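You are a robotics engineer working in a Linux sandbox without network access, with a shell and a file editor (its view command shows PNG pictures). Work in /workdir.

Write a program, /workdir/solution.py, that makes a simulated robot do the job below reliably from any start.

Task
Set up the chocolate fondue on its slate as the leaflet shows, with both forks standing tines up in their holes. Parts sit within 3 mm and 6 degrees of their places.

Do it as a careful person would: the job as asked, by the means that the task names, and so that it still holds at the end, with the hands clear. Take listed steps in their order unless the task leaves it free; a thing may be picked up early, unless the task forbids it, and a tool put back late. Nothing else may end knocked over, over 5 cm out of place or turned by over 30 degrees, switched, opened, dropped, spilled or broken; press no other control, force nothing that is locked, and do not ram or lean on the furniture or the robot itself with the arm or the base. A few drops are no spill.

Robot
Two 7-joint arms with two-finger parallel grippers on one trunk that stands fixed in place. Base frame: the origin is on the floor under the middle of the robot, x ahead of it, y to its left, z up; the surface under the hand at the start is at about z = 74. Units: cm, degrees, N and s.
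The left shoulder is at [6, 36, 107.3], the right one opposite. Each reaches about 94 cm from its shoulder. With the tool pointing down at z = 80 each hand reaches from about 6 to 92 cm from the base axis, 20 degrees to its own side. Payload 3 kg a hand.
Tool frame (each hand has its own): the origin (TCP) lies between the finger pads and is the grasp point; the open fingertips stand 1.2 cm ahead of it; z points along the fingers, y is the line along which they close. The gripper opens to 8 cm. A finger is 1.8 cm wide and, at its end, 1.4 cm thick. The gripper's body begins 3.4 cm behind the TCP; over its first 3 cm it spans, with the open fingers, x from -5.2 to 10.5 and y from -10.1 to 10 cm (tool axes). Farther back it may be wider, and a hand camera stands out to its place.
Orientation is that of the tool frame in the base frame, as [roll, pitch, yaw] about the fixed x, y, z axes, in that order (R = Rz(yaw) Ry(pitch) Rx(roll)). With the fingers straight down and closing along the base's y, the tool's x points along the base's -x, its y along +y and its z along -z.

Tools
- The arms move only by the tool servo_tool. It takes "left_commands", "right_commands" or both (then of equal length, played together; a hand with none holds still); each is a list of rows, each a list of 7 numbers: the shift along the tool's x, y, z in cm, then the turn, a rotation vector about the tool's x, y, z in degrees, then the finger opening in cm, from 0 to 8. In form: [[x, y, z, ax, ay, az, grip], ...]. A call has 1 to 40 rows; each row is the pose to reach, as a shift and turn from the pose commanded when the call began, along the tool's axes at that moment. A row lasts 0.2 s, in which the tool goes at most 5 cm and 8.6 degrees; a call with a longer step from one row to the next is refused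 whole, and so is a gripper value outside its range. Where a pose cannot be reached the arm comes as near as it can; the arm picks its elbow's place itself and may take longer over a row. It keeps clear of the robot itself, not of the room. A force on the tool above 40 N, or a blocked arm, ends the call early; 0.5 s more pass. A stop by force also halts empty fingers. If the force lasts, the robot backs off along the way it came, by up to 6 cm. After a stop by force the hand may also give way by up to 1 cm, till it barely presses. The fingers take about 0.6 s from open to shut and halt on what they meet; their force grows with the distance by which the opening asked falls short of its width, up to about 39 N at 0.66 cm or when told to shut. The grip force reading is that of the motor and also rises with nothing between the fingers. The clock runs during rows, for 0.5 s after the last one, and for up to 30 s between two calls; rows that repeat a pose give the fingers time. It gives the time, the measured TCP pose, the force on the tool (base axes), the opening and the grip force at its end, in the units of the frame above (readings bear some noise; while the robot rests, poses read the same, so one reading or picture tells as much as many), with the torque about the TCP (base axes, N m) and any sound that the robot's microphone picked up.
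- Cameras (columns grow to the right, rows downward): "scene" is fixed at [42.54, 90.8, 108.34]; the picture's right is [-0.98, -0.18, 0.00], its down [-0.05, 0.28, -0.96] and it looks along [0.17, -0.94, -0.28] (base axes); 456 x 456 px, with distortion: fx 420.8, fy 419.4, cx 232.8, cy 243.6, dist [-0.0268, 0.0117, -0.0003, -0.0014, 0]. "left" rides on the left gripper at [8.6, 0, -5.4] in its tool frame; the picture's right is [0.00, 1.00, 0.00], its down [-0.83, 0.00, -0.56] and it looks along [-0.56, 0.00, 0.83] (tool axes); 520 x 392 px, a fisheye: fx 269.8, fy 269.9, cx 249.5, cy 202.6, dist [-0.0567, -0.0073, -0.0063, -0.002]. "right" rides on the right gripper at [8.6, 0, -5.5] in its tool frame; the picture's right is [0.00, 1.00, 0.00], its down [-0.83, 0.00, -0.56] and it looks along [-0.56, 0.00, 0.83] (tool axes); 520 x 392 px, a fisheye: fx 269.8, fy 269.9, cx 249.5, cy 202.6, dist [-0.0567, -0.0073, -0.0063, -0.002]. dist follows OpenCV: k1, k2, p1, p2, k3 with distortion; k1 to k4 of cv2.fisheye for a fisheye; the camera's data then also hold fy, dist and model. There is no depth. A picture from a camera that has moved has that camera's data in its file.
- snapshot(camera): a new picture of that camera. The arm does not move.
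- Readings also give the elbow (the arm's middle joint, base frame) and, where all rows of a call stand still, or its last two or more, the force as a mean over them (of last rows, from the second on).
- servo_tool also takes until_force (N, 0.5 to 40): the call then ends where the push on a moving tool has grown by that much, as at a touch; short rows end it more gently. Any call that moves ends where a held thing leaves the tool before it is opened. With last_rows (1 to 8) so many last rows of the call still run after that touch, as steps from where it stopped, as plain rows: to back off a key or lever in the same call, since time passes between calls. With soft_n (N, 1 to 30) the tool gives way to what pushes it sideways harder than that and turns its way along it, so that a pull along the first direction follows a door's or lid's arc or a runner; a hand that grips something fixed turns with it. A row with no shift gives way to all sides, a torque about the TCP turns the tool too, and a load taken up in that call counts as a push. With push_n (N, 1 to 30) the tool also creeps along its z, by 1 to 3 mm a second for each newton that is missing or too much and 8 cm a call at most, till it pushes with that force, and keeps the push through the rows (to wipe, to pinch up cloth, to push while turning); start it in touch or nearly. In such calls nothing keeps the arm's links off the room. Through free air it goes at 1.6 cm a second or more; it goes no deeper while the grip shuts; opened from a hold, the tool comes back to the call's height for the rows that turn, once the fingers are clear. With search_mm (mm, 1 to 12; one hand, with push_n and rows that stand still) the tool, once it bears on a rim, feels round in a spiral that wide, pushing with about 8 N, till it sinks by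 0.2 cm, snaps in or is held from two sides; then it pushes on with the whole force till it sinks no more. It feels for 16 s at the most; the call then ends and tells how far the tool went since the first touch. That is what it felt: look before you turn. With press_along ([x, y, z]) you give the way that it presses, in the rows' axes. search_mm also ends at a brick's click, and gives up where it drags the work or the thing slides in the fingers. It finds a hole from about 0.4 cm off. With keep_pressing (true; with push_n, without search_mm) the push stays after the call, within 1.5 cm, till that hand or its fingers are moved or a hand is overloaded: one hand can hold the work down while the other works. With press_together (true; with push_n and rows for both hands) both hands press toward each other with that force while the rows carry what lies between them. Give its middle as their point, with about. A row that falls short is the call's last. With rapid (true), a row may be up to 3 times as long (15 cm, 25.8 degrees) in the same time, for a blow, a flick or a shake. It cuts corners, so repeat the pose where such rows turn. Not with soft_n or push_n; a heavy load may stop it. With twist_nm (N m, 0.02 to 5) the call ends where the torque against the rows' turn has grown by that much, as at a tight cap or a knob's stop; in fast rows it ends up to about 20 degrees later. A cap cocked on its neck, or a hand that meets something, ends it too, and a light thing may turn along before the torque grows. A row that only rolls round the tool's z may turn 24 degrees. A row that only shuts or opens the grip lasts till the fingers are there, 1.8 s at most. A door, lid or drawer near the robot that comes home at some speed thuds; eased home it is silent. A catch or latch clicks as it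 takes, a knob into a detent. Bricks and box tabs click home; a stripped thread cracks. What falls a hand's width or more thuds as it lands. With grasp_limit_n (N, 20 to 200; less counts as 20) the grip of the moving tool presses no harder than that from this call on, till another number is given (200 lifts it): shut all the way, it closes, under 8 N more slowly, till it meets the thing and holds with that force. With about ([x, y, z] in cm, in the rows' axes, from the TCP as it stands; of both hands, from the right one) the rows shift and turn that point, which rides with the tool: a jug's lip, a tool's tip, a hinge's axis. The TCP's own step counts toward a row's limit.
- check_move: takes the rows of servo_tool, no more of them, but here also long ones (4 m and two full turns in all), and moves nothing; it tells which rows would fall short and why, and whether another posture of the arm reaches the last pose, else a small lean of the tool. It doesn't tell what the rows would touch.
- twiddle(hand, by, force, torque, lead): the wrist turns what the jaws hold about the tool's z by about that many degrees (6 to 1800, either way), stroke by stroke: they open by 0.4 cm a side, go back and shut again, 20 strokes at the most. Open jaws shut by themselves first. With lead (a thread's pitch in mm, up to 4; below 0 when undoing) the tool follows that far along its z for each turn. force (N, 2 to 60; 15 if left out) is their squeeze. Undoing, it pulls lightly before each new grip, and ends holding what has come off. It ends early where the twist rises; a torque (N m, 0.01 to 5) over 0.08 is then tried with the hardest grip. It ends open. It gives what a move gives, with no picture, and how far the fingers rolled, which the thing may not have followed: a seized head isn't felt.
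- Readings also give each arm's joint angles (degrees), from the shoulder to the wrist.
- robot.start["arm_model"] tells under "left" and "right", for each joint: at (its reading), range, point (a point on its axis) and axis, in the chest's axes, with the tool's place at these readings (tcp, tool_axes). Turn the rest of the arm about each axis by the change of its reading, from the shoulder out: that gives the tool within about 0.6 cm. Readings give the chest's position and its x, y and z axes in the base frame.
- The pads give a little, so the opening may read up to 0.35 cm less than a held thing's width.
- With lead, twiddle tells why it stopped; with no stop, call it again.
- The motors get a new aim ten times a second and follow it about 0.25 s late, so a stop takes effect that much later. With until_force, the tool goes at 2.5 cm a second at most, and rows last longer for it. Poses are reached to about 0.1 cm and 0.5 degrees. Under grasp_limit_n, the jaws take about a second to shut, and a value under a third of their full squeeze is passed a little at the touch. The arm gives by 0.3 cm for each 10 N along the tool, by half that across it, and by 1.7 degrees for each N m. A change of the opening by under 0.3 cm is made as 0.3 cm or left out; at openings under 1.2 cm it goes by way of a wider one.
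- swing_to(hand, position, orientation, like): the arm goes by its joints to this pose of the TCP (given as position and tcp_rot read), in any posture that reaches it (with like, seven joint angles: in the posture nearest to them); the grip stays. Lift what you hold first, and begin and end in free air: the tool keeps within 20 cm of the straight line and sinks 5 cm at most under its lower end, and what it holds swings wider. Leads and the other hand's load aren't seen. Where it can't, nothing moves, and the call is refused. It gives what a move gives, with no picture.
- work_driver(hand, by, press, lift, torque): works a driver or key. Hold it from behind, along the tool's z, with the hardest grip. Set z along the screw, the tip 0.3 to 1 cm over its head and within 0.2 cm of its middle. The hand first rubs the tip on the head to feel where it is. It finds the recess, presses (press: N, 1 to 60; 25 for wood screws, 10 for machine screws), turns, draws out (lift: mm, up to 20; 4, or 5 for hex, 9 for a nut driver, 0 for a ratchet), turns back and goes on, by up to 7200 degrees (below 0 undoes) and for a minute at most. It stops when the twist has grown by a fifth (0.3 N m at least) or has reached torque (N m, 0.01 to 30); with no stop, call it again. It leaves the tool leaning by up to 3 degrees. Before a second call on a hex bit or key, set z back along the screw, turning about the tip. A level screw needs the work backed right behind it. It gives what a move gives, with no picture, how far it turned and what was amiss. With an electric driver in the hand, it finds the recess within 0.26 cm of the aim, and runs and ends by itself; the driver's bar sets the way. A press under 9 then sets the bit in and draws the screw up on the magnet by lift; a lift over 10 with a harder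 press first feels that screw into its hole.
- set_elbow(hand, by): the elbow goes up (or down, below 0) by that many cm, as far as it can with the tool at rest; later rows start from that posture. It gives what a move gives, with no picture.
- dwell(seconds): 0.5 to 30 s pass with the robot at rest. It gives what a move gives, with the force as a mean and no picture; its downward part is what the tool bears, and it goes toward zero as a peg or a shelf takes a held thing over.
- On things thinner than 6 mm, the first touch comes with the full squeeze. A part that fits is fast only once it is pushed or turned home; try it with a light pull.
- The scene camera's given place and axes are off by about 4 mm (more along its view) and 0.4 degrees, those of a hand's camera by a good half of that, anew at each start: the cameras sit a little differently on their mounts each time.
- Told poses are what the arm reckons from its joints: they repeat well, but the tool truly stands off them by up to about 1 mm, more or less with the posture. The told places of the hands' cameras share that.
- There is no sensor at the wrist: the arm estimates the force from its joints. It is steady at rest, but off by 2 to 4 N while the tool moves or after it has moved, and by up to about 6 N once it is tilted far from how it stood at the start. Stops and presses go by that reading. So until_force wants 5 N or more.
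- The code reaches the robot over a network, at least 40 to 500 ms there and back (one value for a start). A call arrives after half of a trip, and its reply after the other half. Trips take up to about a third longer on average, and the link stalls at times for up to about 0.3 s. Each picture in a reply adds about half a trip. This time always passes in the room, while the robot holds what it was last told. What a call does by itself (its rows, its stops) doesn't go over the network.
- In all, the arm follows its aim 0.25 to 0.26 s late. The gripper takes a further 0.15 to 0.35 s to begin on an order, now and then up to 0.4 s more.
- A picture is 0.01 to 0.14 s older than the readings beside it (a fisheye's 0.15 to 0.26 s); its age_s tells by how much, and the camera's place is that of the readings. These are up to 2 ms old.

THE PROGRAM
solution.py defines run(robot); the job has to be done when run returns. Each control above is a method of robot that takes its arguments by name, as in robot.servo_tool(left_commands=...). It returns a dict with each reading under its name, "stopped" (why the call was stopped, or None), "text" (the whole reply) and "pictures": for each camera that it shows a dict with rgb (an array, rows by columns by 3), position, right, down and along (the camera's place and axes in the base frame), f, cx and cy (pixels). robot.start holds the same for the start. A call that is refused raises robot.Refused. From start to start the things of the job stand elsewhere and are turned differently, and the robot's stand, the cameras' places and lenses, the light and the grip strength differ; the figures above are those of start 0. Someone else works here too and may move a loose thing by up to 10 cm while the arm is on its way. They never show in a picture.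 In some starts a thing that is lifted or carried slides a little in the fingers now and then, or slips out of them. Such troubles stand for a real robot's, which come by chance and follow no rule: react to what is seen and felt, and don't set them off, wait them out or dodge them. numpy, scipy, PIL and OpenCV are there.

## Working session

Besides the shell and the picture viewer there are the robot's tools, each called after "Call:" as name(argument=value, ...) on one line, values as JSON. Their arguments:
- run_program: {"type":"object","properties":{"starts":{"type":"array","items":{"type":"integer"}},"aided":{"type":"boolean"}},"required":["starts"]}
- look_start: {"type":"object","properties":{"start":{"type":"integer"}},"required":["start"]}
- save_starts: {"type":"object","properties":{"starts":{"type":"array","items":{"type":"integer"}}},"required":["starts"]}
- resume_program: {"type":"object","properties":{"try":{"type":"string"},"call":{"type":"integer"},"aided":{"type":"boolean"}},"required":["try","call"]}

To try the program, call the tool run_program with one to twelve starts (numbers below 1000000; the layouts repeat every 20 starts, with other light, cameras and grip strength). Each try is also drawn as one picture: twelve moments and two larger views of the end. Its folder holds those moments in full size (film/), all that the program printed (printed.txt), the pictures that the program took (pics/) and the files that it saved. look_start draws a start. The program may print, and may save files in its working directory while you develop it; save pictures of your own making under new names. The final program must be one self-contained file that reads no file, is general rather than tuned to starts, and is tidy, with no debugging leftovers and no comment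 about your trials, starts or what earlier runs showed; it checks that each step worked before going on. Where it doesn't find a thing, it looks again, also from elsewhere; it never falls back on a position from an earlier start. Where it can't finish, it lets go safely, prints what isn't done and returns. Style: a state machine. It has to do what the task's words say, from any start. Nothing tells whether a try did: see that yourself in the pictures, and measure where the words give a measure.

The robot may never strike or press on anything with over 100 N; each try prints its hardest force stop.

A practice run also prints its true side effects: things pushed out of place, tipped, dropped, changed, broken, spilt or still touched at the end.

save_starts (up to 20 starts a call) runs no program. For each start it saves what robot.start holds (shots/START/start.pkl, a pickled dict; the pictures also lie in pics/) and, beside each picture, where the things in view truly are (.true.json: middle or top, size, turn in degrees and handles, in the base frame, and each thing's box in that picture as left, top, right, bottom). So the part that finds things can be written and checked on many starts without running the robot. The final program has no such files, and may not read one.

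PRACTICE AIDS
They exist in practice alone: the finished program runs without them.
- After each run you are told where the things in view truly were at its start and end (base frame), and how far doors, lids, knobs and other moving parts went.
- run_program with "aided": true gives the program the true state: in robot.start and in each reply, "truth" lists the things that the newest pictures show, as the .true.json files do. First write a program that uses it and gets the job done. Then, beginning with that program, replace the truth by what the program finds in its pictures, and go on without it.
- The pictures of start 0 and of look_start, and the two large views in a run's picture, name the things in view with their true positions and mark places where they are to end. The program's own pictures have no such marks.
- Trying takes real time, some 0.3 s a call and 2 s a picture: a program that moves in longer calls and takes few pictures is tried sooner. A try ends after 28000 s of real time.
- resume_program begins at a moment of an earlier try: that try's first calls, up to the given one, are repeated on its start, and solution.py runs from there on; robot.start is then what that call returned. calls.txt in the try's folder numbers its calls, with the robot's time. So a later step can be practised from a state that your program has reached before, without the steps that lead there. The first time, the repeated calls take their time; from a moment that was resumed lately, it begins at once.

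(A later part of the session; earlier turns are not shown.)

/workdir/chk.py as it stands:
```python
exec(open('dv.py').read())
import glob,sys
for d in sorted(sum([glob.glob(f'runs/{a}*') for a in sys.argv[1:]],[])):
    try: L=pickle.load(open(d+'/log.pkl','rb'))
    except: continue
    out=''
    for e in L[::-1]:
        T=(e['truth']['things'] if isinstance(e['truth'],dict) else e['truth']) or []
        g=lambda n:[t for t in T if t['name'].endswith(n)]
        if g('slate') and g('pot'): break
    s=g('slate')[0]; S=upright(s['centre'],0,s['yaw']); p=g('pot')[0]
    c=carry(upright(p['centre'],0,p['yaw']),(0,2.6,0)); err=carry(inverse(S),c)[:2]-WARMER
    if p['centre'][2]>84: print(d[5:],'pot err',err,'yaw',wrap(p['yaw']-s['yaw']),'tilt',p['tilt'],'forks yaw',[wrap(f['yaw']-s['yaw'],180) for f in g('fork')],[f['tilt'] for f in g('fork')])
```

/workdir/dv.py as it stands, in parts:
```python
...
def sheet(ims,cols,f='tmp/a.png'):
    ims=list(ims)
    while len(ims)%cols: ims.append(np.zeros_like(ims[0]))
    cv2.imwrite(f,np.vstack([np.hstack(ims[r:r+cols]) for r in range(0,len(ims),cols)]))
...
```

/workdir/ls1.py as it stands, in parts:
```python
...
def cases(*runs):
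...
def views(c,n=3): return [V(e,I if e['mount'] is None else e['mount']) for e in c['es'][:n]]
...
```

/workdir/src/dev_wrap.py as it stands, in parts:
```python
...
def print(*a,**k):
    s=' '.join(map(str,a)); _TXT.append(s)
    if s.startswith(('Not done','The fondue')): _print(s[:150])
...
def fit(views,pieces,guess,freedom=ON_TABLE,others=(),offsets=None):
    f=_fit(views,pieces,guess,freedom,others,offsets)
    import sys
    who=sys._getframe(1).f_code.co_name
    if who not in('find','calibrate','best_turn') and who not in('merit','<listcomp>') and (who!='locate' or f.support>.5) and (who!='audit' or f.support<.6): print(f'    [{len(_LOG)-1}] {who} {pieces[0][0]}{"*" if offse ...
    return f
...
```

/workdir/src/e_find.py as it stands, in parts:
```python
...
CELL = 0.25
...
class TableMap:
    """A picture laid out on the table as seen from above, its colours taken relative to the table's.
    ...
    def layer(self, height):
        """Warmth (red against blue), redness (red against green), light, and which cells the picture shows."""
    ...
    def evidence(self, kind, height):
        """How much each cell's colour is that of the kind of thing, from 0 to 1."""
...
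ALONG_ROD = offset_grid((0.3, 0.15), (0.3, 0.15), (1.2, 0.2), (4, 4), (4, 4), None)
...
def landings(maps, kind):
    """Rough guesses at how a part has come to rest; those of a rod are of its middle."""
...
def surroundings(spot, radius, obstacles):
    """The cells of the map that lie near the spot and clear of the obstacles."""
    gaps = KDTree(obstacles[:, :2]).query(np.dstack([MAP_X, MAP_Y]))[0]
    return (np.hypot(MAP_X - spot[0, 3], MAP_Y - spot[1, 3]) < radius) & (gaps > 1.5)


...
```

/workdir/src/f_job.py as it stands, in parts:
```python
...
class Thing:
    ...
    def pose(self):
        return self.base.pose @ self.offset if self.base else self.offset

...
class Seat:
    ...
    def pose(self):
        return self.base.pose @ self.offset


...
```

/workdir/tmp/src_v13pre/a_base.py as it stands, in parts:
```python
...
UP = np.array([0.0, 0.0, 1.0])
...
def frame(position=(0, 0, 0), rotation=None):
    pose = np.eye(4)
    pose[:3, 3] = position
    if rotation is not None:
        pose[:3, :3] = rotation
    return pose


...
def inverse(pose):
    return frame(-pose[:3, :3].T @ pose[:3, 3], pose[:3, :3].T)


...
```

```bash
cd /workdir && python chk.py 016; python an.py 016; grep -n "MISTURN\|TROUBLE" runs/016*/dev.txt; tail -42 runs/016_start155/dev.txt | cut -c1-220
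```

```text
016_start144 pot err [0.08 0.06] yaw 0.0 tilt 0 forks yaw [0.0, 0.0] [0, 0]
016_start146 pot err [-0.02  0.09] yaw -1.0 tilt 0 forks yaw [0.0, 0.0] [0, 1]
016_start151 pot err [0.13 0.02] yaw 0.0 tilt 0 forks yaw [-1.0, 0.0] [0, 0]
016_start153 pot err [-0.02 -0.08] yaw -2.0 tilt 0 forks yaw [0.0, 0.0] [0, 0]
016_start156 pot err [-0.19  0.06] yaw 1.0 tilt 0 forks yaw [0.0, 0.0] [0, 0]
016_start158 pot err [-0.06 -0.08] yaw 0.0 tilt 0 forks yaw [0.0, 0.0] [0, 0]
016_start160 pot err [ 0.16 -0.02] yaw -2.0 tilt 0 forks yaw [0.0, 0.0] [0, 0]
== runs/016_start144 117 pics; lowers 10
    approach candle t48.9 | TROUBLE the candle has moved
    carry leg 1 t137.8 | STOP stopped in row 19 (right hand): the held thing left the tool; the commanded pose is now the measured one
    carry leg 1 t137.8 | SETBACK stopped in row 19 (right hand): the held thing left the tool; the commanded pose is now the measured o
    search leg 1 t148.2 | LOCATE leg 3 0.63 132 [ 57.25 -21.34  76.69] [-0.03  0.1   0.99]
    search leg 1 t148.2 | truth [([57.3, -16.3, 79.6], -87.0, 0), ([57.5, -21.9, 79.6], -87.0, 0), ([57.1, -2.6, 74.7], -139.0, 90)]
    approach leg 2 t232.6 | TROUBLE the leg isn't where it was
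    search leg 2 t247.4 | LOCATE leg 3 0.81 226 [54.78  0.47 74.51] [ 0.65 -0.76  0.01]
    search leg 2 t247.4 | truth [([71.5, 3.0, 79.0], 23.0, 0), ([57.5, -21.9, 79.6], -87.0, 0), ([57.1, -2.6, 74.7], -139.0, 90)]
    approach leg 2 t289.1 | TROUBLE the leg isn't where it was
    search leg 2 t315.3 | LOCATE leg 3 0.74 206 [59.76 -5.55 74.63] [-0.66  0.75  0.04]
    search leg 2 t315.3 | truth [([71.5, 3.0, 79.0], 23.0, 0), ([57.5, -21.9, 79.6], -87.0, 0), ([57.1, -2.6, 74.7], -139.0, 90)]
    approach leg 2 t355.9 | TROUBLE the leg isn't where it was
    search leg 2 t378.2 | LOCATE leg 3 0.73 206 [59.79 -5.56 74.61] [-0.66  0.75  0.02]
    search leg 2 t378.2 | truth [([71.5, 3.0, 79.0], 23.0, 0), ([57.5, -21.9, 79.6], -87.0, 0), ([57.1, -2.6, 74.7], -139.0, 90)]
    approach leg 2 t417.9 | TROUBLE the leg isn't where it was
    search leg 2 t440.5 | LOCATE leg 3 0.77 215 [54.7   0.34 74.52] [ 0.65 -0.76  0.04]
    search leg 2 t440.5 | truth [([71.5, 3.0, 79.0], 23.0, 0), ([57.5, -21.9, 79.6], -87.0, 0), ([57.1, -2.6, 74.7], -139.0, 90)]
    approach leg 2 t481.1 | TROUBLE the leg isn't where it was
    search leg 2 t503.6 | LOCATE leg 3 0.7 207 [59.78 -5.58 74.67] [-0.66  0.75 -0.  ]
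    search leg 2 t503.6 | truth [([71.5, 3.0, 79.0], 23.0, 0), ([57.5, -21.9, 79.6], -87.0, 0), ([57.1, -2.6, 74.7], -139.0, 90)]
    feel leg 2 t591.8 | lower True [ 0.66 -0.85  3.05] -> [ 0.6  -0.9   0.59] [-0.2, -1.0, -1.3]
    feel leg 2 t591.8 | slid -0.29
    insert leg 2 t600.1 | lower True [-0.03 -0.03  1.14] -> [ 0.03 -0.1   0.75] [-0.2, 0.3, -3.0]
    carry leg 3 t641.2 | STOP stopped in row 4 (right hand): the held thing left the tool; the commanded pose is now the measured one
    carry leg 3 t641.2 | SETBACK stopped in row 4 (right hand): the held thing left the tool; the commanded pose is now the measured on
    search leg 3 t649.0 | LOCATE leg 3 0.8 191 [ 57.67 -21.96  75.72] [-0.01  0.    1.  ]
    search leg 3 t649.0 | truth [([71.5, 3.0, 79.0], 23.0, 0), ([57.5, -21.9, 79.6], -99.0, 0), ([64.1, -0.2, 79.0], 4.0, 180)]
    [66] lift leg true offset in tool [ 0.22  0.07 -0.1 ] tilt 90 w 1.3
== runs/016_start146 79 pics; lowers 9
    check pot t379.8 | TROUBLE the pot doesn't sit as it should
    [48] lift pot true offset in tool [0.25 0.03 0.03] tilt 1 w 0.62
    [49] align pot true offset in tool [0.43 0.03 0.28] tilt 0 w 0.59
== runs/016_start151 71 pics; lowers 13
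    insert leg 1 t112.9 | lower True [ 0.08 -0.03  1.15] -> [ 0.09 -0.05  0.9 ] [-0.8, 0.7, -0.3]
    insert leg 1 t112.9 | lower True [ 0.09 -0.05  0.9 ] -> [ 0.07 -0.02  0.86] [-1.4, 0.8, 0.3]
    feel leg 1 t124.1 | lower True [ 0.59 -0.83  2.08] -> [ 0.68 -0.85  0.93] [0.3, 0.7, -0.6]
    feel leg 1 t124.1 | slid 0.0
    insert leg 1 t130.3 | lower True [-0.02 -0.04  1.12] -> [-0.02 -0.02  0.79] [-0.2, 1.3, -0.7]
    feel fork 2 t405.3 | lower True [-0.93  0.37  3.38] -> [-0.92  0.37  1.18] [-0.8, 0.9, -0.4]
    feel fork 2 t405.3 | slid -0.0
== runs/016_start153 69 pics; lowers 8
== runs/016_start155 26 pics; lowers 1
    carry leg 1 t127.3 | STOP stopped in row 15 (right hand): the held thing left the tool; the commanded pose is now the measured one
    carry leg 1 t127.3 | SETBACK stopped in row 15 (right hand): the held thing left the tool; the commanded pose is now the measured o
    search leg 1 t138.0 | LOCATE leg 3 0.0 0 [56.59 -3.67 79.6 ] [-0.  0.  1.]
    search leg 1 t138.0 | truth [([61.0, -19.4, 79.6], -78.0, 0), ([62.2, -24.9, 79.6], -78.0, 0), ([56.8, -6.5, 74.7], -115.0, 90)]
    search leg 1 t138.0 | LOCATE leg 7 0.0 0 [56.59 -3.67 79.6 ] [-0.  0.  1.]
    search leg 1 t138.0 | truth [([61.0, -19.4, 79.6], -78.0, 0), ([62.2, -24.9, 79.6], -78.0, 0), ([56.8, -6.5, 74.7], -115.0, 90)]
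    search leg 1 t138.0 | TROUBLE not found: leg
    park leg 1 t199.0 | Not done: leg 1, leg 2, leg 3, ring, pot, fork 1, fork 2 (not found: leg).
== runs/016_start156 82 pics; lowers 10
    insert leg 3 t213.6 | lower True [0.02 0.03 1.18] -> [-0.    0.01  0.8 ] [0.8, 1.1, -1.1]
    check pot t329.0 | TROUBLE the pot doesn't sit as it should
    sight pot t341.7 | TROUBLE the slate isn't where it was
    [61] lift pot true offset in tool [-0.26 -0.03  0.09] tilt 0 w 0.4
== runs/016_start158 70 pics; lowers 9
    insert leg 3 t219.5 | lower True [ 0.02 -0.03  1.15] -> [-0.03 -0.02  0.72] [0.4, -0.3, 0.9]
    [48] lift pot true offset in tool [0.18 0.02 1.76] tilt 4 w 0.59
== runs/016_start160 85 pics; lowers 15
    insert leg 1 t110.2 | lower True [0.03 0.02 1.11] -> [0.04 0.   0.81] [-0.8, 2.0, -0.1]
    insert leg 1 t110.2 | lower True [0.04 0.   0.81] -> [0.04 0.03 0.77] [-1.0, 1.6, -0.3]
    feel leg 1 t120.7 | lower True [ 0.97 -0.5   1.97] -> [ 1.04 -0.5   0.92] [-2.2, 0.9, 0.8]
    feel leg 1 t120.7 | slid 0.0
    approach ring t217.7 | TROUBLE the ring has moved
    carry pot t309.5 | STOP stopped in row 19 (left hand): the held thing left the tool; the commanded pose is now the measured one
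    carry pot t309.5 | SETBACK stopped in row 19 (left hand): the held thing left the tool; the commanded pose is now the measured on
    search pot t320.6 | LOCATE pot 3 0.83 366 [72.84 20.68 74.04] [-0.03  0.01  1.  ]
    search pot t320.6 | truth [([75.3, 20.3, 76.9], 80.0, 0)]
    feel fork 1 t429.9 | lower True [ 0.08 -1.15  3.24] -> [ 0.11 -1.08  1.22] [-2.3, 0.8, 1.0]
    feel fork 1 t429.9 | slid 0.14
    insert fork 1 t437.4 | lower True [-0.13  0.11  1.6 ] -> [-0.04  0.08  1.39] [-1.6, 0.9, 1.1]
    insert fork 1 t437.4 | lower True [-0.04  0.08  1.39] -> [0.05 0.12 1.27] [-1.0, 1.2, -0.1]
    feel fork 1 t449.9 | lower True [-0.06 -1.13  3.11] -> [ 0.12 -1.05  1.22] [-1.4, 2.5, -0.8]
    feel fork 1 t449.9 | slid -0.05
    [47] align ring true offset in tool [-0.01  0.09  0.32] tilt 4 w 2.83
    [54] lift pot true offset in tool [ 0.05 -0.17  0.29] tilt 1 w 0.6
    [74] align fork true offset in tool [ 0.25  0.01 -0.09] tilt 1 w 0.21
runs/016_start144/dev.txt:21:    TROUBLE the candle has moved
runs/016_start144/dev.txt:111:    TROUBLE the leg isn't where it was
runs/016_start144/dev.txt:135:    TROUBLE the leg isn't where it was
runs/016_start144/dev.txt:160:    TROUBLE the leg isn't where it was
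runs/016_start144/dev.txt:184:    TROUBLE the leg isn't where it was
runs/016_start144/dev.txt:209:    TROUBLE the leg isn't where it was
runs/016_start146/dev.txt:174:    TROUBLE the pot doesn't sit as it should
runs/016_start155/dev.txt:69:    TROUBLE not found: leg
runs/016_start156/dev.txt:151:    MISTURN 6
runs/016_start156/dev.txt:180:    TROUBLE the pot doesn't sit as it should
runs/016_start156/dev.txt:187:    TROUBLE the slate isn't where it was
runs/016_start160/dev.txt:142:    TROUBLE the ring has moved
    [13] measure_hold candle* s0.98/43 [ 0.03 -0.04 -0.03 -0.11  0.37 -0.  ]
    [13] measure_base slate s0.99/153 [-0.01  0.    0.01 -0.01  0.04  0.01]
insert candle t94.4
    lower True [ 0.01 -0.01  0.81] -> [ 0.03 -0.05  0.01] [-1.3, 1.0, 1.0]
release candle t99.3
check candle t103.4
    [14] measure_base slate s0.97/204 [-0.   -0.02 -0.   -0.    0.03 -0.  ]
    [14] check candle s1.00/40 [ 0.03  0.05 -0.07 -0.78  0.06  0.  ]
    truth [([67.6, 0.8, 76.3], -109.0, 0, [75.4, 77.2])] [67.55  0.9  75.4 ]
choose candle t103.4
    plan leg 1 right [ 56.35 -23.54  75.7 ] [12.15 -8.    0.  ] [44.84 -8.    0.  ] 1.1
approach leg 1 t103.4
    [15] relocate holder* s0.83/344 [-0.08  0.26  0.    0.    0.    0.09]
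    [16] relocate holder* s0.83/213 [-0.01  0.01  0.    0.    0.    0.15]
    [17] relocate holder* s0.91/117 [ 0.01  0.    0.    0.    0.   -0.05]
grasp leg 1 t120.8
    width 1.4
lift leg 1 t125.2
    [18] measure_hold leg s0.93/49 [-0.02  0.02  0.   -0.05  0.08  0.  ]
    [18] measure_hold leg* s0.93/49 [-0.02  0.02  0.   -0.06  0.08  0.  ]
carry leg 1 t127.3
    STOP stopped in row 15 (right hand): the held thing left the tool; the commanded pose is now the measured one
    SETBACK stopped in row 15 (right hand): the held thing left the tool; the commanded pose is now the measured one
recover leg 1 t132.2
choose leg 1 t138.0
search leg 1 t138.0
    [21] locate leg* s0.71/111 [ 0.47 -0.61 -0.44 -3.02 -2.55 -0.02]
    [21] locate leg* s0.72/78 [ 0.55 -0.64  1.08 -0.79 -1.24 -0.02]
    [21] locate leg* s0.74/20 [ 0.3  -0.31 -0.43  0.23 -0.31 -0.  ]
    LOCATE leg 3 0.0 0 [56.59 -3.67 79.6 ] [-0.  0.  1.]
      truth [([61.0, -19.4, 79.6], -78.0, 0), ([62.2, -24.9, 79.6], -78.0, 0), ([56.8, -6.5, 74.7], -115.0, 90)]
    [25] locate leg* s0.60/231 [ 0.26 -0.89 -0.06 -2.1  -2.8   0.02]
    [25] locate leg* s0.68/260 [ 0.62 -0.75 -1.   -2.44 -2.52  0.  ]
    [25] locate leg* s0.74/43 [ 0.23 -0.17 -0.4   1.44  0.62  0.  ]
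    [25] locate leg* s0.72/194 [ 0.18 -0.18 -0.26  2.23  2.1  -0.  ]
    LOCATE leg 7 0.0 0 [56.59 -3.67 79.6 ] [-0.  0.  1.]
      truth [([61.0, -19.4, 79.6], -78.0, 0), ([62.2, -24.9, 79.6], -78.0, 0), ([56.8, -6.5, 74.7], -115.0, 90)]
    TROUBLE not found: leg
    cpu 67.6
give_up leg 1 t199.0
park leg 1 t199.0
Not done: leg 1, leg 2, leg 3, ring, pot, fork 1, fork 2 (not found: leg).
```

```bash
cd /workdir && cat src/dev_truth.py; cat ls2.py why.py | head -80; python ov.py 16:155:19:raw 16:155:20:raw 16:155:21:raw 16:155:22:raw 16:155:23:raw 16:155:24:raw; sed -n 60,140p runs/016_start144/dev.txt | cut -c1-170 | grep -v "locate leg\*.*s0.[0-6]"
```

```text
def true_world(things):
    w={'leg':[],'fork':[]}
    for t in things:
        k=t['name'].split()[-1]
        if t['name'].split()[0] not in('fondue','warmer','fork'): continue
        P=upright(t['centre'],t['foot_top_z'][0],t['yaw'])
        if k=='pot': P=P@frame((0,2.6,0))
        if k in('leg','fork'): w[k].append(P)
        else: w[k]=P
    return w
exec(open('ls1.py').read().split("if __name__")[0]); exec(open('src/f_job.py').read())
C=cases(*sys.argv[1:])
H={'leg':3.9,'fork':8.1,'candle':.9,'ring':.5,'pot':2.85}
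ims=[]; _fit=fit; F=[]
def fit(v,p,*a,**k):
    f=_fit(v,p,*a,**k)
    if p[0][0] in H: F.append((f,f.pose@p[0][1]))
    return f
for c in C:
    kind=c['kind']; vs=views(c); t0=time.time(); F.clear()
    P=locate(vs,kind,c['spot'],surroundings(c['spot'],22,c['clutter']),c['seats'],c['known']); P=P.pose if P.support else None
    D=lambda P:min([np.linalg.norm(carry(P,(0,-2.6*(kind=='pot'),H[kind]))-t['centre']) for t in c['truth']]+[99])
    bad=sorted([(round(f.support,2),f.seen) for f,Q in F if D(Q)>1.5],reverse=True)[:3]; good=sorted([(round(f.support,2),f.seen) for f,Q in F if D(Q)<.5],reverse=True)[:1]
    out=''
    if P is not None and lies(P):
        obs=np.vstack([c['clutter']]+[body(*k) for k in c['known']]); sl=Thing('slate',None,c['known'][0][1]); ho=Thing('holder',None,c['known'][1][1])
        for Q in (P,P@frame((0,0,LEG_LENGTH),turn((180,0,0))))[:1+(kind=='leg')]:
            for seat in leaflet(sl)+slots(ho):
                if seat.kind==kind and any(np.allclose(seat.pose,s) for s in c['seats']):
                    pl=best_plan(kind,Q,seat,obs,{'left':0,'right':0},[]); out+=f" {seat.name}:{pl and round(pl.cost,1)}"
            out+=' |'
    print(c['name'],kind,[t['tilt'] for t in c['truth']],None if P is None else f'd{D(P):.2f} tilt{tilt_of(P):.0f}','good',*good,'bad',*bad,round(time.time()-t0,1),out)
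exec(open('dv.py').read()); exec(open('src/f_job.py').read())
import sys
def world(e,kind,pos,axis):
    W=[(k,p) for k,p,_ in e['world'] if p is not None]
    z=unit(np.array(axis)); x=unit(UP-z[2]*z); P=frame(pos,np.c_[x,np.cross(z,x),z])
    return W,P
for a in sys.argv[1:]:
    r,s=map(int,a.split(':')); L=LD((r,s)); e=L[-1]
    W=[(k,p) for k,p,_ in e['world'] if p is not None]
    import re
    txt=open(f'runs/{r:03d}_start{s}/dev.txt').read()
    ly=[(k,p) for k,p in W if k in RODS and lies(p)]
    if ly: kind,P=ly[0]; W=[w for w in W if w[1] is not P]
    else:
        m=re.findall(r'LOCATE (\w+) \d+ [\d.]+ \d+ \[([^\]]*)\] \[([^\]]*)\]',txt)[-1]; kind=m[0]
        W,P=world(e,kind,np.array(m[1].split(),float),np.array(m[2].split(),float))
    obs=np.vstack([e['clutter']]+[body(*w) for w in W]); slate=Thing('slate',None,W[0][1]); holder=Thing('holder',None,W[1][1])
    print('==',a,kind,P[:3,3],P[:3,2],'slate',slate.pose[:2,3],round(yaw_of(slate.pose)))
    for end in ([I,END_OVER_END] if kind=='leg' else [I]):
      for hand in SIDE:
        G=list(lying_grasps(kind)); ok=[g for g in G if np.isfinite(effort(hand,P@end@g.pose,kind,g.jaws,obs))]
        reach=sum(Posture.of(hand,P@end@g.pose).strain()<1 for g in G); cl=sum(clearance(hand,P@end@g.pose,g.jaws,obs)>.25 for g in G)
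        anyg=0
        for z in np.arange(.8,(7.1 if kind=='leg' else 13),.8):
            for lean in range(-40,41,10):
                for yaw in (0,180):
                    T=frame(carry(P,(0,0,z))+UP*(fingertip_depth(lean)-.5),tool_pose((0,0,0),np.degrees(np.arctan2(P[1,2],P[0,2]))+yaw,lean)[:3,:3])
                    anyg+=np.isfinite(burden(hand,T,2.2,obs))
        print(hand,'picks',len(ok),'of',len(G),'reachable',reach,'clear',cl,'any top grasp',anyg)
carry leg 1 t137.8
    STOP stopped in row 19 (right hand): the held thing left the tool; the commanded pose is now the measured one
    SETBACK stopped in row 19 (right hand): the held thing left the tool; the commanded pose is now the measured one
recover leg 1 t143.0
choose leg 1 t148.2
search leg 1 t148.2
    [23] locate leg* s0.86/84 [ 0.21 -0.45 -0.37  4.44  1.4   0.05]
    LOCATE leg 3 0.63 132 [ 57.25 -21.34  76.69] [-0.03  0.1   0.99]
      truth [([57.3, -16.3, 79.6], -87.0, 0), ([57.5, -21.9, 79.6], -87.0, 0), ([57.1, -2.6, 74.7], -139.0, 90)]
    cpu 16.0
choose leg 1 t163.1
    plan leg 1 right [ 57.41 -16.3   75.7 ] [-42.62  15.     0.  ] [68.21 15.    0.  ] 6.0
approach leg 1 t163.1
    [24] relocate holder* s0.73/240 [-0.06 -0.02  0.    0.    0.    0.12]
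    [25] relocate holder* s0.75/180 [-0.   -0.03  0.    0.    0.    0.09]
    [26] relocate holder* s0.76/121 [ 0.03 -0.01  0.    0.    0.   -0.01]
grasp leg 1 t197.2
    width 1.4
lift leg 1 t204.7
    [27] measure_hold leg s0.76/44 [-0.01 -0.01  0.   -0.09  0.01  0.  ]
    [27] measure_hold leg* s0.76/44 [-0.01 -0.01  0.01 -0.09  0.01  0.  ]
carry leg 1 t206.6
align leg 1 t213.2
    [28] measure_hold leg s0.63/50 [-0.04 -0.07 -0.   -0.14  0.1   0.  ]
    [28] measure_hold leg* s0.61/48 [-0.04 -0.07  0.05 -0.13  0.1   0.  ]
    [28] measure_base slate s0.95/194 [-0.04 -0.    0.07 -0.04  0.03  0.17]
    [29] measure_hold leg s0.55/50 [ 0.02 -0.04  0.02 -0.08 -0.01  0.  ]
    [29] measure_hold leg* s0.65/50 [ 0.02 -0.04  0.02 -0.09  2.02  0.  ]
    [29] measure_hold leg* s0.63/48 [ 0.01 -0.04  0.07 -0.1  -0.03  0.  ]
    [29] measure_base slate s0.95/177 [-0.03  0.06  0.05 -0.03  0.01 -0.25]
    [30] measure_hold leg s0.73/50 [-0.03 -0.03  0.01 -0.15  0.08  0.  ]
    [30] measure_hold leg* s0.69/50 [-0.03 -0.03  0.02 -0.15  0.07 -0.  ]
    [30] measure_base slate s0.98/180 [ 0.   -0.02  0.03 -0.03  0.01  0.01]
insert leg 1 t219.4
    lower True [0.01 0.02 1.16] -> [ 0.06 -0.   -0.  ] [1.1, 0.4, -1.9]
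release leg 1 t229.0
check leg 1 t232.6
    [31] measure_base slate s0.97/170 [ 0.    0.    0.04 -0.02  0.01  0.  ]
    [31] check leg s0.64/63 [ 0.02 -0.04  0.04 -0.37 -0.25 -0.  ]
    truth [([71.5, 3.0, 79.0], 23.0, 0, [75.1, 82.9])] [71.51  2.97 75.1 ]
choose leg 1 t232.6
    plan leg 2 right [ 57.25 -21.34  76.69] [-29.2   12.4   -4.14] [83.15  8.    0.  ] 8.0
approach leg 2 t232.6
    TROUBLE the leg isn't where it was
recover leg 2 t244.8
choose leg 2 t247.4
search leg 2 t247.4
    [36] locate leg* s0.81/226 [ 0.18 -0.18 -0.14 -1.67  1.12  0.02]
    [36] locate leg* s0.70/224 [-0.45 -0.55 -0.14 -5.44  4.47  0.03]
    [36] locate leg* s0.76/224 [-0.04 -0.5  -1.33 -2.59  2.13  0.02]
    [36] locate leg* s0.80/226 [ 0.03  0.02  0.01  0.34 -0.41 -0.  ]
    [36] locate leg* s0.81/226 [-0.2  -0.16 -0.09  1.29 -1.44  0.  ]
    [36] locate leg* s0.70/224 [-0.37 -0.34 -0.23  1.9  -1.03 -0.07]
    LOCATE leg 3 0.81 226 [54.78  0.47 74.51] [ 0.65 -0.76  0.01]
      truth [([71.5, 3.0, 79.0], 23.0, 0), ([57.5, -21.9, 79.6], -87.0, 0), ([57.1, -2.6, 74.7], -139.0, 90)]
    cpu 19.2
choose leg 2 t260.2
    plan leg 2 right [59.83 -5.47 74.6 ] [-49.59   8.69   0.03] [173.15 -82.     0.  ] 2.1
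sight leg 2 t260.2
    [37] measure_base slate s0.85/215 [-0.02  0.02 -0.01  0.02 -0.01  0.04]
approach leg 2 t289.1
    TROUBLE the leg isn't where it was
recover leg 2 t312.8
choose leg 2 t315.3
search leg 2 t315.3
    [43] locate leg* s0.79/143 [ 0.86  0.55 -1.17  1.06 -2.06 -0.03]
```

View /workdir/tmp/a.png

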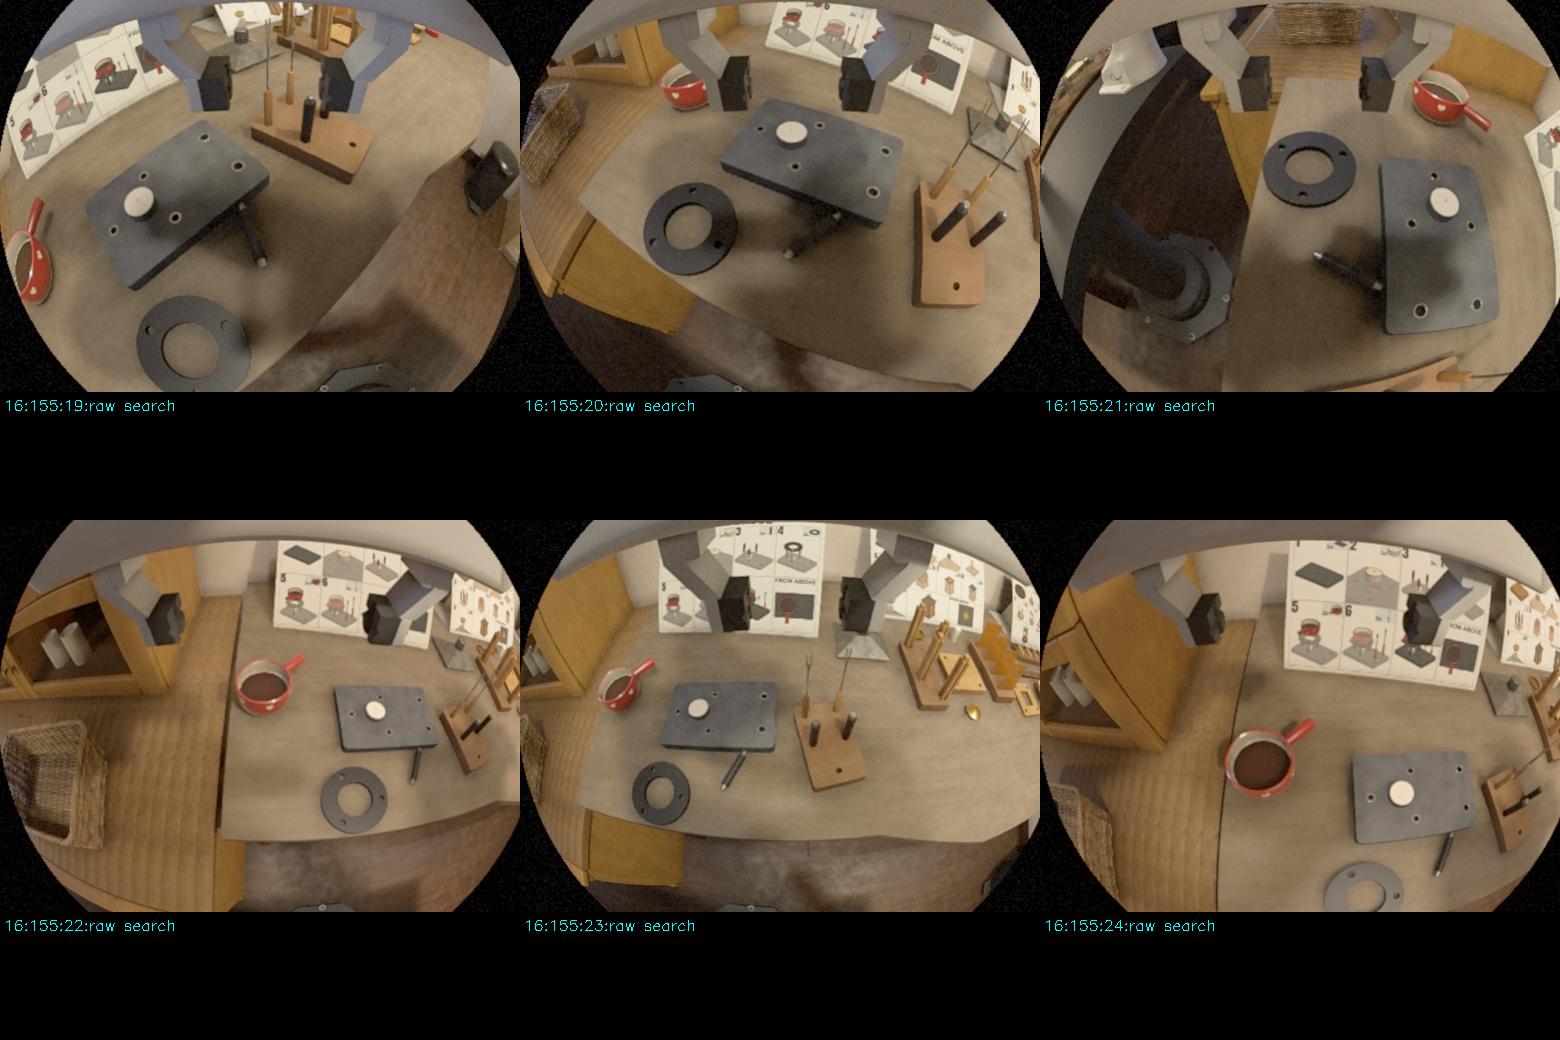

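```bash
cd /workdir && cat ls1.py; sed -n 104,240p runs/016_start144/dev.txt | cut -c1-170 | grep -v "\] locate leg"
```

```text
import glob,sys
exec(open('dv.py').read())
def TT(e): t=e['truth']; return (t['things'] if isinstance(t,dict) else t) or []
def cases(*runs):
    out=[]
    for d in sorted(sum([glob.glob(f'runs/{a}*') for a in runs],[])):
        L=pickle.load(open(d+'/log.pkl','rb')); k=0
        while k<len(L):
            if L[k]['tag']!='search': k+=1; continue
            j=k
            while j<len(L) and L[j]['tag']=='search' and np.allclose(L[j]['lost'][0][1],L[k]['lost'][0][1]): j+=1
            es=L[k:j]; kind,spot=es[0]['lost'][0]
            known=[(a,p) for a,p,_ in es[0]['world'] if p is not None]
            ts={tuple(t['centre']):t for e in es[:3] for t in TT(e) if t['name'].endswith(kind) and t['name'].split()[0] in('warmer','fondue')}
            H={'leg':3.9,'fork':8.1,'candle':.9,'ring':.5,'pot':2.85}[kind]
            ts=[t for t in ts.values() if t['centre'][2]>70 and all(np.linalg.norm(carry(p,(0,0,H))-t['centre'])>1 for a,p in known if a==kind)]
            out.append(dict(name=f'{d[5:]}:{k}',es=es,kind=kind,spot=spot,known=known,truth=ts,seats=es[0]['seats'],clutter=es[0]['clutter'])); k=j
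    return out
def views(c,n=3): return [V(e,I if e['mount'] is None else e['mount']) for e in c['es'][:n]]
if __name__=='__main__':
    C=cases('010','011'); ims=[]
    for c in C:
        print(c['name'],c['kind'],len(c['es']),c['spot'][:3,3],[(t['centre'],t['tilt'],t['yaw']) for t in c['truth']])
    print(C[2]['truth'],C[4]['truth'])
    for c in C:
        if not c['truth'] or c['kind']=='ring': continue
        t=min(c['truth'],key=lambda t:np.linalg.norm(t['centre'][:2]-c['spot'][:2,3]))
        row=[]
        for v in views(c):
            im,M=crop(v,frame(t['centre']),circle(6,0,12),(170,170)); row.append(im)
        while len(row)<3: row.append(row[0]*0)
        im=np.hstack(row); cv2.putText(im,c['name'][4:],(3,12),0,.4,(255,255,0),1); ims.append(im)
    sheet(ims,3)
    [31] check leg s0.64/63 [ 0.02 -0.04  0.04 -0.37 -0.25 -0.  ]
    truth [([71.5, 3.0, 79.0], 23.0, 0, [75.1, 82.9])] [71.51  2.97 75.1 ]
choose leg 1 t232.6
    plan leg 2 right [ 57.25 -21.34  76.69] [-29.2   12.4   -4.14] [83.15  8.    0.  ] 8.0
approach leg 2 t232.6
    [32] relocate leg* s0.54/62 [ 0.09 -0.45  0.    0.    0.    7.38]
    [33] relocate leg* s0.41/68 [-0.39 -0.21  0.    0.    0.    8.72]
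    TROUBLE the leg isn't where it was
recover leg 2 t244.8
choose leg 2 t247.4
search leg 2 t247.4
    LOCATE leg 3 0.81 226 [54.78  0.47 74.51] [ 0.65 -0.76  0.01]
      truth [([71.5, 3.0, 79.0], 23.0, 0), ([57.5, -21.9, 79.6], -87.0, 0), ([57.1, -2.6, 74.7], -139.0, 90)]
    cpu 19.2
choose leg 2 t260.2
    plan leg 2 right [59.83 -5.47 74.6 ] [-49.59   8.69   0.03] [173.15 -82.     0.  ] 2.1
sight leg 2 t260.2
    [37] measure_base slate s0.85/215 [-0.02  0.02 -0.01  0.02 -0.01  0.04]
approach leg 2 t289.1
    [38] relocate leg* s0.52/76 [-0.1  -0.24  0.    0.    0.    0.2 ]
    [39] relocate leg* s0.54/69 [0.24 0.02 0.   0.   0.   0.85]
    [40] relocate leg* s0.42/65 [-0.29 -0.45  0.    0.    0.   -3.53]
    TROUBLE the leg isn't where it was
recover leg 2 t312.8
choose leg 2 t315.3
search leg 2 t315.3
    LOCATE leg 3 0.74 206 [59.76 -5.55 74.63] [-0.66  0.75  0.04]
      truth [([71.5, 3.0, 79.0], 23.0, 0), ([57.5, -21.9, 79.6], -87.0, 0), ([57.1, -2.6, 74.7], -139.0, 90)]
    [43] audit fork s0.54/136 [ 0.02 -0.05 -0.05  0.43 -0.73  0.  ]
    cpu 17.6
choose leg 2 t328.2
    plan leg 2 right [59.76 -5.55 74.63] [-48.51   5.99  -0.  ] [173.19 -82.     0.  ] 1.5
sight leg 2 t328.2
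    [44] measure_base slate s0.82/201 [ 0.   -0.04 -0.01  0.02 -0.01 -0.07]
approach leg 2 t355.9
    [45] relocate leg* s0.55/76 [-0.19 -0.16  0.    0.    0.   -2.36]
    [46] relocate leg* s0.46/68 [0.19 0.28 0.   0.   0.   2.46]
    TROUBLE the leg isn't where it was
recover leg 2 t375.7
choose leg 2 t378.2
search leg 2 t378.2
    LOCATE leg 3 0.73 206 [59.79 -5.56 74.61] [-0.66  0.75  0.02]
      truth [([71.5, 3.0, 79.0], 23.0, 0), ([57.5, -21.9, 79.6], -87.0, 0), ([57.1, -2.6, 74.7], -139.0, 90)]
    cpu 17.3
choose leg 2 t390.8
    plan leg 2 right [59.79 -5.56 74.61] [-48.77   7.12  -0.  ] [173.12 -82.     0.  ] 1.5
sight leg 2 t390.8
    [50] measure_base slate s0.81/207 [ 0.02  0.01 -0.01  0.02 -0.01  0.05]
approach leg 2 t417.9
    [51] relocate leg* s0.63/76 [-0.03 -0.02  0.    0.    0.   -1.06]
    [52] relocate leg* s0.49/68 [-0.01 -0.06  0.    0.    0.    0.21]
    TROUBLE the leg isn't where it was
recover leg 2 t438.0
choose leg 2 t440.5
search leg 2 t440.5
    LOCATE leg 3 0.77 215 [54.7   0.34 74.52] [ 0.65 -0.76  0.04]
      truth [([71.5, 3.0, 79.0], 23.0, 0), ([57.5, -21.9, 79.6], -87.0, 0), ([57.1, -2.6, 74.7], -139.0, 90)]
    cpu 17.5
choose leg 2 t453.3
    plan leg 2 right [59.74 -5.61 74.83] [-49.76  10.25   0.03] [173.16 -82.     0.  ] 2.4
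sight leg 2 t453.3
    [56] measure_base slate s0.82/204 [ 0.02  0.   -0.    0.03 -0.01 -0.03]
approach leg 2 t481.1
    [57] relocate leg* s0.74/75 [-0.02  0.06  0.    0.    0.    0.01]
    [58] relocate leg* s0.48/68 [ 0.21 -0.14  0.    0.    0.    1.1 ]
    TROUBLE the leg isn't where it was
recover leg 2 t501.1
choose leg 2 t503.6
search leg 2 t503.6
    LOCATE leg 3 0.7 207 [59.78 -5.58 74.67] [-0.66  0.75 -0.  ]
      truth [([71.5, 3.0, 79.0], 23.0, 0), ([57.5, -21.9, 79.6], -87.0, 0), ([57.1, -2.6, 74.7], -139.0, 90)]
    cpu 17.4
choose leg 2 t516.4
    plan leg 2 right [59.78 -5.58 74.67] [-48.93   8.22   0.01] [173.14 -82.     0.  ] 1.5
sight leg 2 t516.4
    [62] measure_base slate s0.82/202 [-0.04 -0.03 -0.    0.02 -0.01  0.01]
approach leg 2 t543.7
    [63] relocate leg* s0.83/75 [-0.   -0.01  0.    0.    0.   -0.18]
    [64] relocate leg* s0.72/68 [ 0.05 -0.1   0.    0.    0.   -0.15]
    [65] relocate leg* s0.58/62 [ 0.03 -0.08  0.    0.    0.   -0.07]
grasp leg 2 t567.3
    width 1.3
lift leg 2 t575.1
    [66] measure_hold leg s0.76/49 [-0.02  0.05  0.01 -0.05 -0.43  0.  ]
    [66] measure_hold leg* s0.81/51 [ 0.    0.05  0.04 -0.06 -0.29 -0.  ]
carry leg 2 t577.0
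align leg 2 t591.8
```

```bash
cd /workdir && cat > t32.py <<'E'
exec(open('ls1.py').read().split("if __name__")[0]); exec(open('src/f_job.py').read())
C=[c for c in cases('016_start155','016_start144') if c['name'] in('016_start155:19','016_start144:21')]
ims=[]
for c in C:
    print(c['name'],c['truth'],c['spot'][:3,3])
    vs=views(c); area=surroundings(c['spot'],22,c['clutter'])
    maps=[TableMap(v,area,c['known']) for v in vs]; middle=frame(UP*3.9); pieces=[('leg',inverse(middle))]
    for g in landings(maps,'leg'):
        f=fit(vs,pieces,g,(0.3,0.3,0.3,4,4,0),c['known'],ALONG_ROD)
        print(g[:3,3],g[:3,2],'->',f.pose[:3,3],f.pose[:3,2],round(f.support,2),f.seen)
    ev=[m.evidence('leg',0.6).filled(0) for m in maps]
    t=c['truth'][0]['centre']; i,j=int((t[0]-30)/CELL),int((t[1]+62)/CELL)
    for e in ev+[(np.min(ev,0)+np.mean(ev,0))/2]:
        ims.append(cv2.cvtColor(cv2.resize((np.clip(e[i-60:i+60,j-60:j+60][::-1,::-1],0,1)*255).astype(np.uint8),(360,360),interpolation=cv2.INTER_NEAREST),cv2.COLOR_GRAY2BGR))
    for m in maps:
        l=m.layer(0.6)[2][i-60:i+60,j-60:j+60][::-1,::-1]
        ims.append(cv2.cvtColor(cv2.resize((np.clip((l+1.5)/2,0,1)*255).astype(np.uint8),(360,360),interpolation=cv2.INTER_NEAREST),cv2.COLOR_GRAY2BGR))
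    ims.append(ims[-1]*0)
sheet(ims,4)
E
python t32.py
```

```text
016_start144:21 [{'name': 'warmer leg', 'centre': [57.1, -2.6, 74.7], 'size': [1.4, 1.4, 7.8], 'yaw': -139.0, 'tilt': 90, 'foot_top_z': [73.9, 75.5]}] [57.38  1.6  79.54]
[ 57.   -20.25  80.8 ] [0. 0. 1.] -> [ 57.05 -20.79  80.76] [-0.04  0.11  0.99] 0.52 143
[ 56.5 -19.   80. ] [-0.29  0.51  0.81] -> [ 56.8  -19.95  79.45] [-0.22  0.59  0.77] 0.52 117
[ 56.25 -14.5   80.4 ] [-0.18  0.25  0.95] -> [ 56.6  -14.58  80.78] [-0.1   0.29  0.95] 0.53 109
[51.  18.  77.6] [-0.04 -0.71  0.71] -> [51.29 18.54 77.47] [-0.1  -0.65  0.75] 0.35 128
[ 57.5  -20.25  79.6 ] [0. 0. 1.] -> [ 57.13 -20.95  80.57] [-0.03  0.1   0.99] 0.63 132
[51.5 17.  78.4] [-0.19 -0.68  0.71] -> [51.62 17.89 77.94] [-0.29 -0.63  0.72] 0.37 130
[ 56.75 -15.    79.2 ] [0. 0. 1.] -> [ 56.94 -15.59  80.3 ] [-0.02  0.08  1.  ] 0.6 96
[54.25 20.   80.8 ] [-0.19 -0.79  0.59] -> [54.26 19.31 81.6 ] [-0.15 -0.8   0.58] 0.29 158
[54.25 20.   80.8 ] [ 0.19  0.79 -0.59] -> [54.3  21.22 80.43] [ 0.26  0.74 -0.62] 0.28 121
[ 62.25 -15.25  79.2 ] [0. 0. 1.] -> [ 62.16 -15.45  79.23] [-0.08  0.04  1.  ] 0.46 75
[50.5  19.25 76.8 ] [ 0.26 -0.76  0.59] -> [50.47 19.85 76.74] [ 0.26 -0.8   0.54] 0.39 129
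[50.5  19.25 76.8 ] [-0.26  0.76 -0.59] -> [50.38 20.49 76.36] [-0.24  0.72 -0.66] 0.24 118
[54.25 21.25 80.  ] [-0.04 -0.81  0.59] -> [54.52 22.03 79.73] [-0.11 -0.79  0.61] 0.43 126
[54.25 21.25 80.  ] [ 0.04  0.81 -0.59] -> [54.68 22.31 79.49] [ 0.    0.77 -0.64] 0.22 124
[51.   15.25 80.4 ] [-0.04 -0.71  0.71] -> [50.94 15.74 80.27] [-0.02 -0.71  0.7 ] 0.41 141
[ 62.  -15.   80.8] [0. 0. 1.] -> [ 62.03 -15.3   80.63] [-0.1   0.1   0.99] 0.49 111
[52.  19.  76.4] [-0.33 -0.62  0.71] -> [51.61 18.9  77.  ] [-0.22 -0.62  0.75] 0.48 126
016_start155:19 [{'name': 'warmer leg', 'centre': [56.8, -6.5, 74.7], 'size': [1.4, 1.4, 7.8], 'yaw': -115.0, 'tilt': 90, 'foot_top_z': [73.7, 75.7]}] [56.59 -3.67 79.6 ]
[ 60.25 -18.5   80.4 ] [0. 0. 1.] -> [ 60.72 -19.11  79.96] [-0.04  0.05  1.  ] 0.71 111
[ 63.25 -16.5   76.8 ] [0.97 0.23 0.  ] -> [ 62.15 -16.69  76.36] [ 0.98  0.17 -0.03] 0.18 182
[ 63.25 -16.5   76.8 ] [-0.97 -0.23 -0.  ] -> [ 63.64 -16.41  76.32] [-0.99 -0.15  0.07] 0.31 198
[ 58.75 -17.5   76.8 ] [0.97 0.23 0.  ] -> [ 59.35 -17.35  76.35] [ 0.98  0.17 -0.08] 0.17 173
[ 58.75 -17.5   76.8 ] [-0.97 -0.23 -0.  ] -> [ 59.82 -17.35  76.23] [-0.96 -0.26 -0.05] 0.26 188
[60.   1.5 76.8] [-0.04 -1.    0.  ] -> [59.73  2.68 76.5 ] [-0.03 -1.    0.03] 0.24 222
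[60.   1.5 76.8] [ 0.04  1.   -0.  ] -> [59.66  0.81 76.32] [0.04 1.   0.  ] 0.28 195
[ 60.   -17.25  76.4 ] [0.97 0.23 0.  ] -> [ 59.67 -17.76  76.19] [ 0.98  0.22 -0.  ] 0.18 128
[ 60.   -17.25  76.4 ] [-0.97 -0.23 -0.  ] -> [ 61.23 -17.45  76.11] [-0.98 -0.21  0.01] 0.27 134
[60.   -1.25 76.8 ] [-0.04 -1.    0.  ] -> [59.71 -0.48 76.48] [-0.04 -1.    0.09] 0.25 219
[60.   -1.25 76.8 ] [ 0.04  1.   -0.  ] -> [59.66 -0.04 76.33] [ 0.07  1.   -0.05] 0.27 194
[60.    3.25 76.8 ] [-0.04  1.    0.  ] -> [59.7   2.14 76.56] [0. 1. 0.] 0.22 195
[60.    3.25 76.8 ] [ 0.04 -1.   -0.  ] -> [59.72  2.68 76.51] [-0.02 -1.    0.03] 0.24 222
[ 61.25 -17.    76.8 ] [0.97 0.23 0.  ] -> [ 62.07 -16.78  76.32] [ 0.99  0.15 -0.02] 0.2 180
[ 61.25 -17.    76.8 ] [-0.97 -0.23 -0.  ] -> [ 62.46 -16.7   76.35] [-0.99 -0.12  0.08] 0.23 188
[ 60.25 -18.5   78.8 ] [0. 0. 1.] -> [ 60.8  -19.14  79.88] [-0.02  0.01  1.  ] 0.72 78
[60.  -6.  76.4] [-0.04  1.    0.  ] -> [59.76 -4.78 76.13] [0.02 1.   0.04] 0.27 212
[60.  -6.  76.4] [ 0.04 -1.   -0.  ] -> [59.76 -4.82 76.06] [-0.02 -1.   -0.04] 0.28 219
[ 62.25 -16.75  76.  ] [0.97 0.23 0.  ] -> [ 63.06 -17.21  75.81] [ 0.98  0.2  -0.01] 0.3 106
[ 62.25 -16.75  76.  ] [-0.97 -0.23 -0.  ] -> [ 63.34 -16.99  75.53] [-0.98 -0.16  0.1 ] 0.28 130
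[60.  -8.  76.4] [-0.04  1.    0.  ] -> [59.72 -8.73 76.21] [ 0.05  1.   -0.  ] 0.27 206
[60.  -8.  76.4] [ 0.04 -1.   -0.  ] -> [59.8  -7.46 76.03] [-0.02 -1.    0.09] 0.28 217
[58.75 -9.5  78.4 ] [-0.45  0.    0.89] -> [58.88 -9.2  77.51] [-0.48 -0.03  0.88] 0.22 172
[60.  -9.5 76.4] [-0.04 -1.    0.  ] -> [59.7  -9.57 76.06] [-0.05 -1.    0.08] 0.33 210
[60.  -9.5 76.4] [ 0.04  1.   -0.  ] -> [59.8 -8.7 75.9] [ 0.02  1.   -0.03] 0.32 204
```

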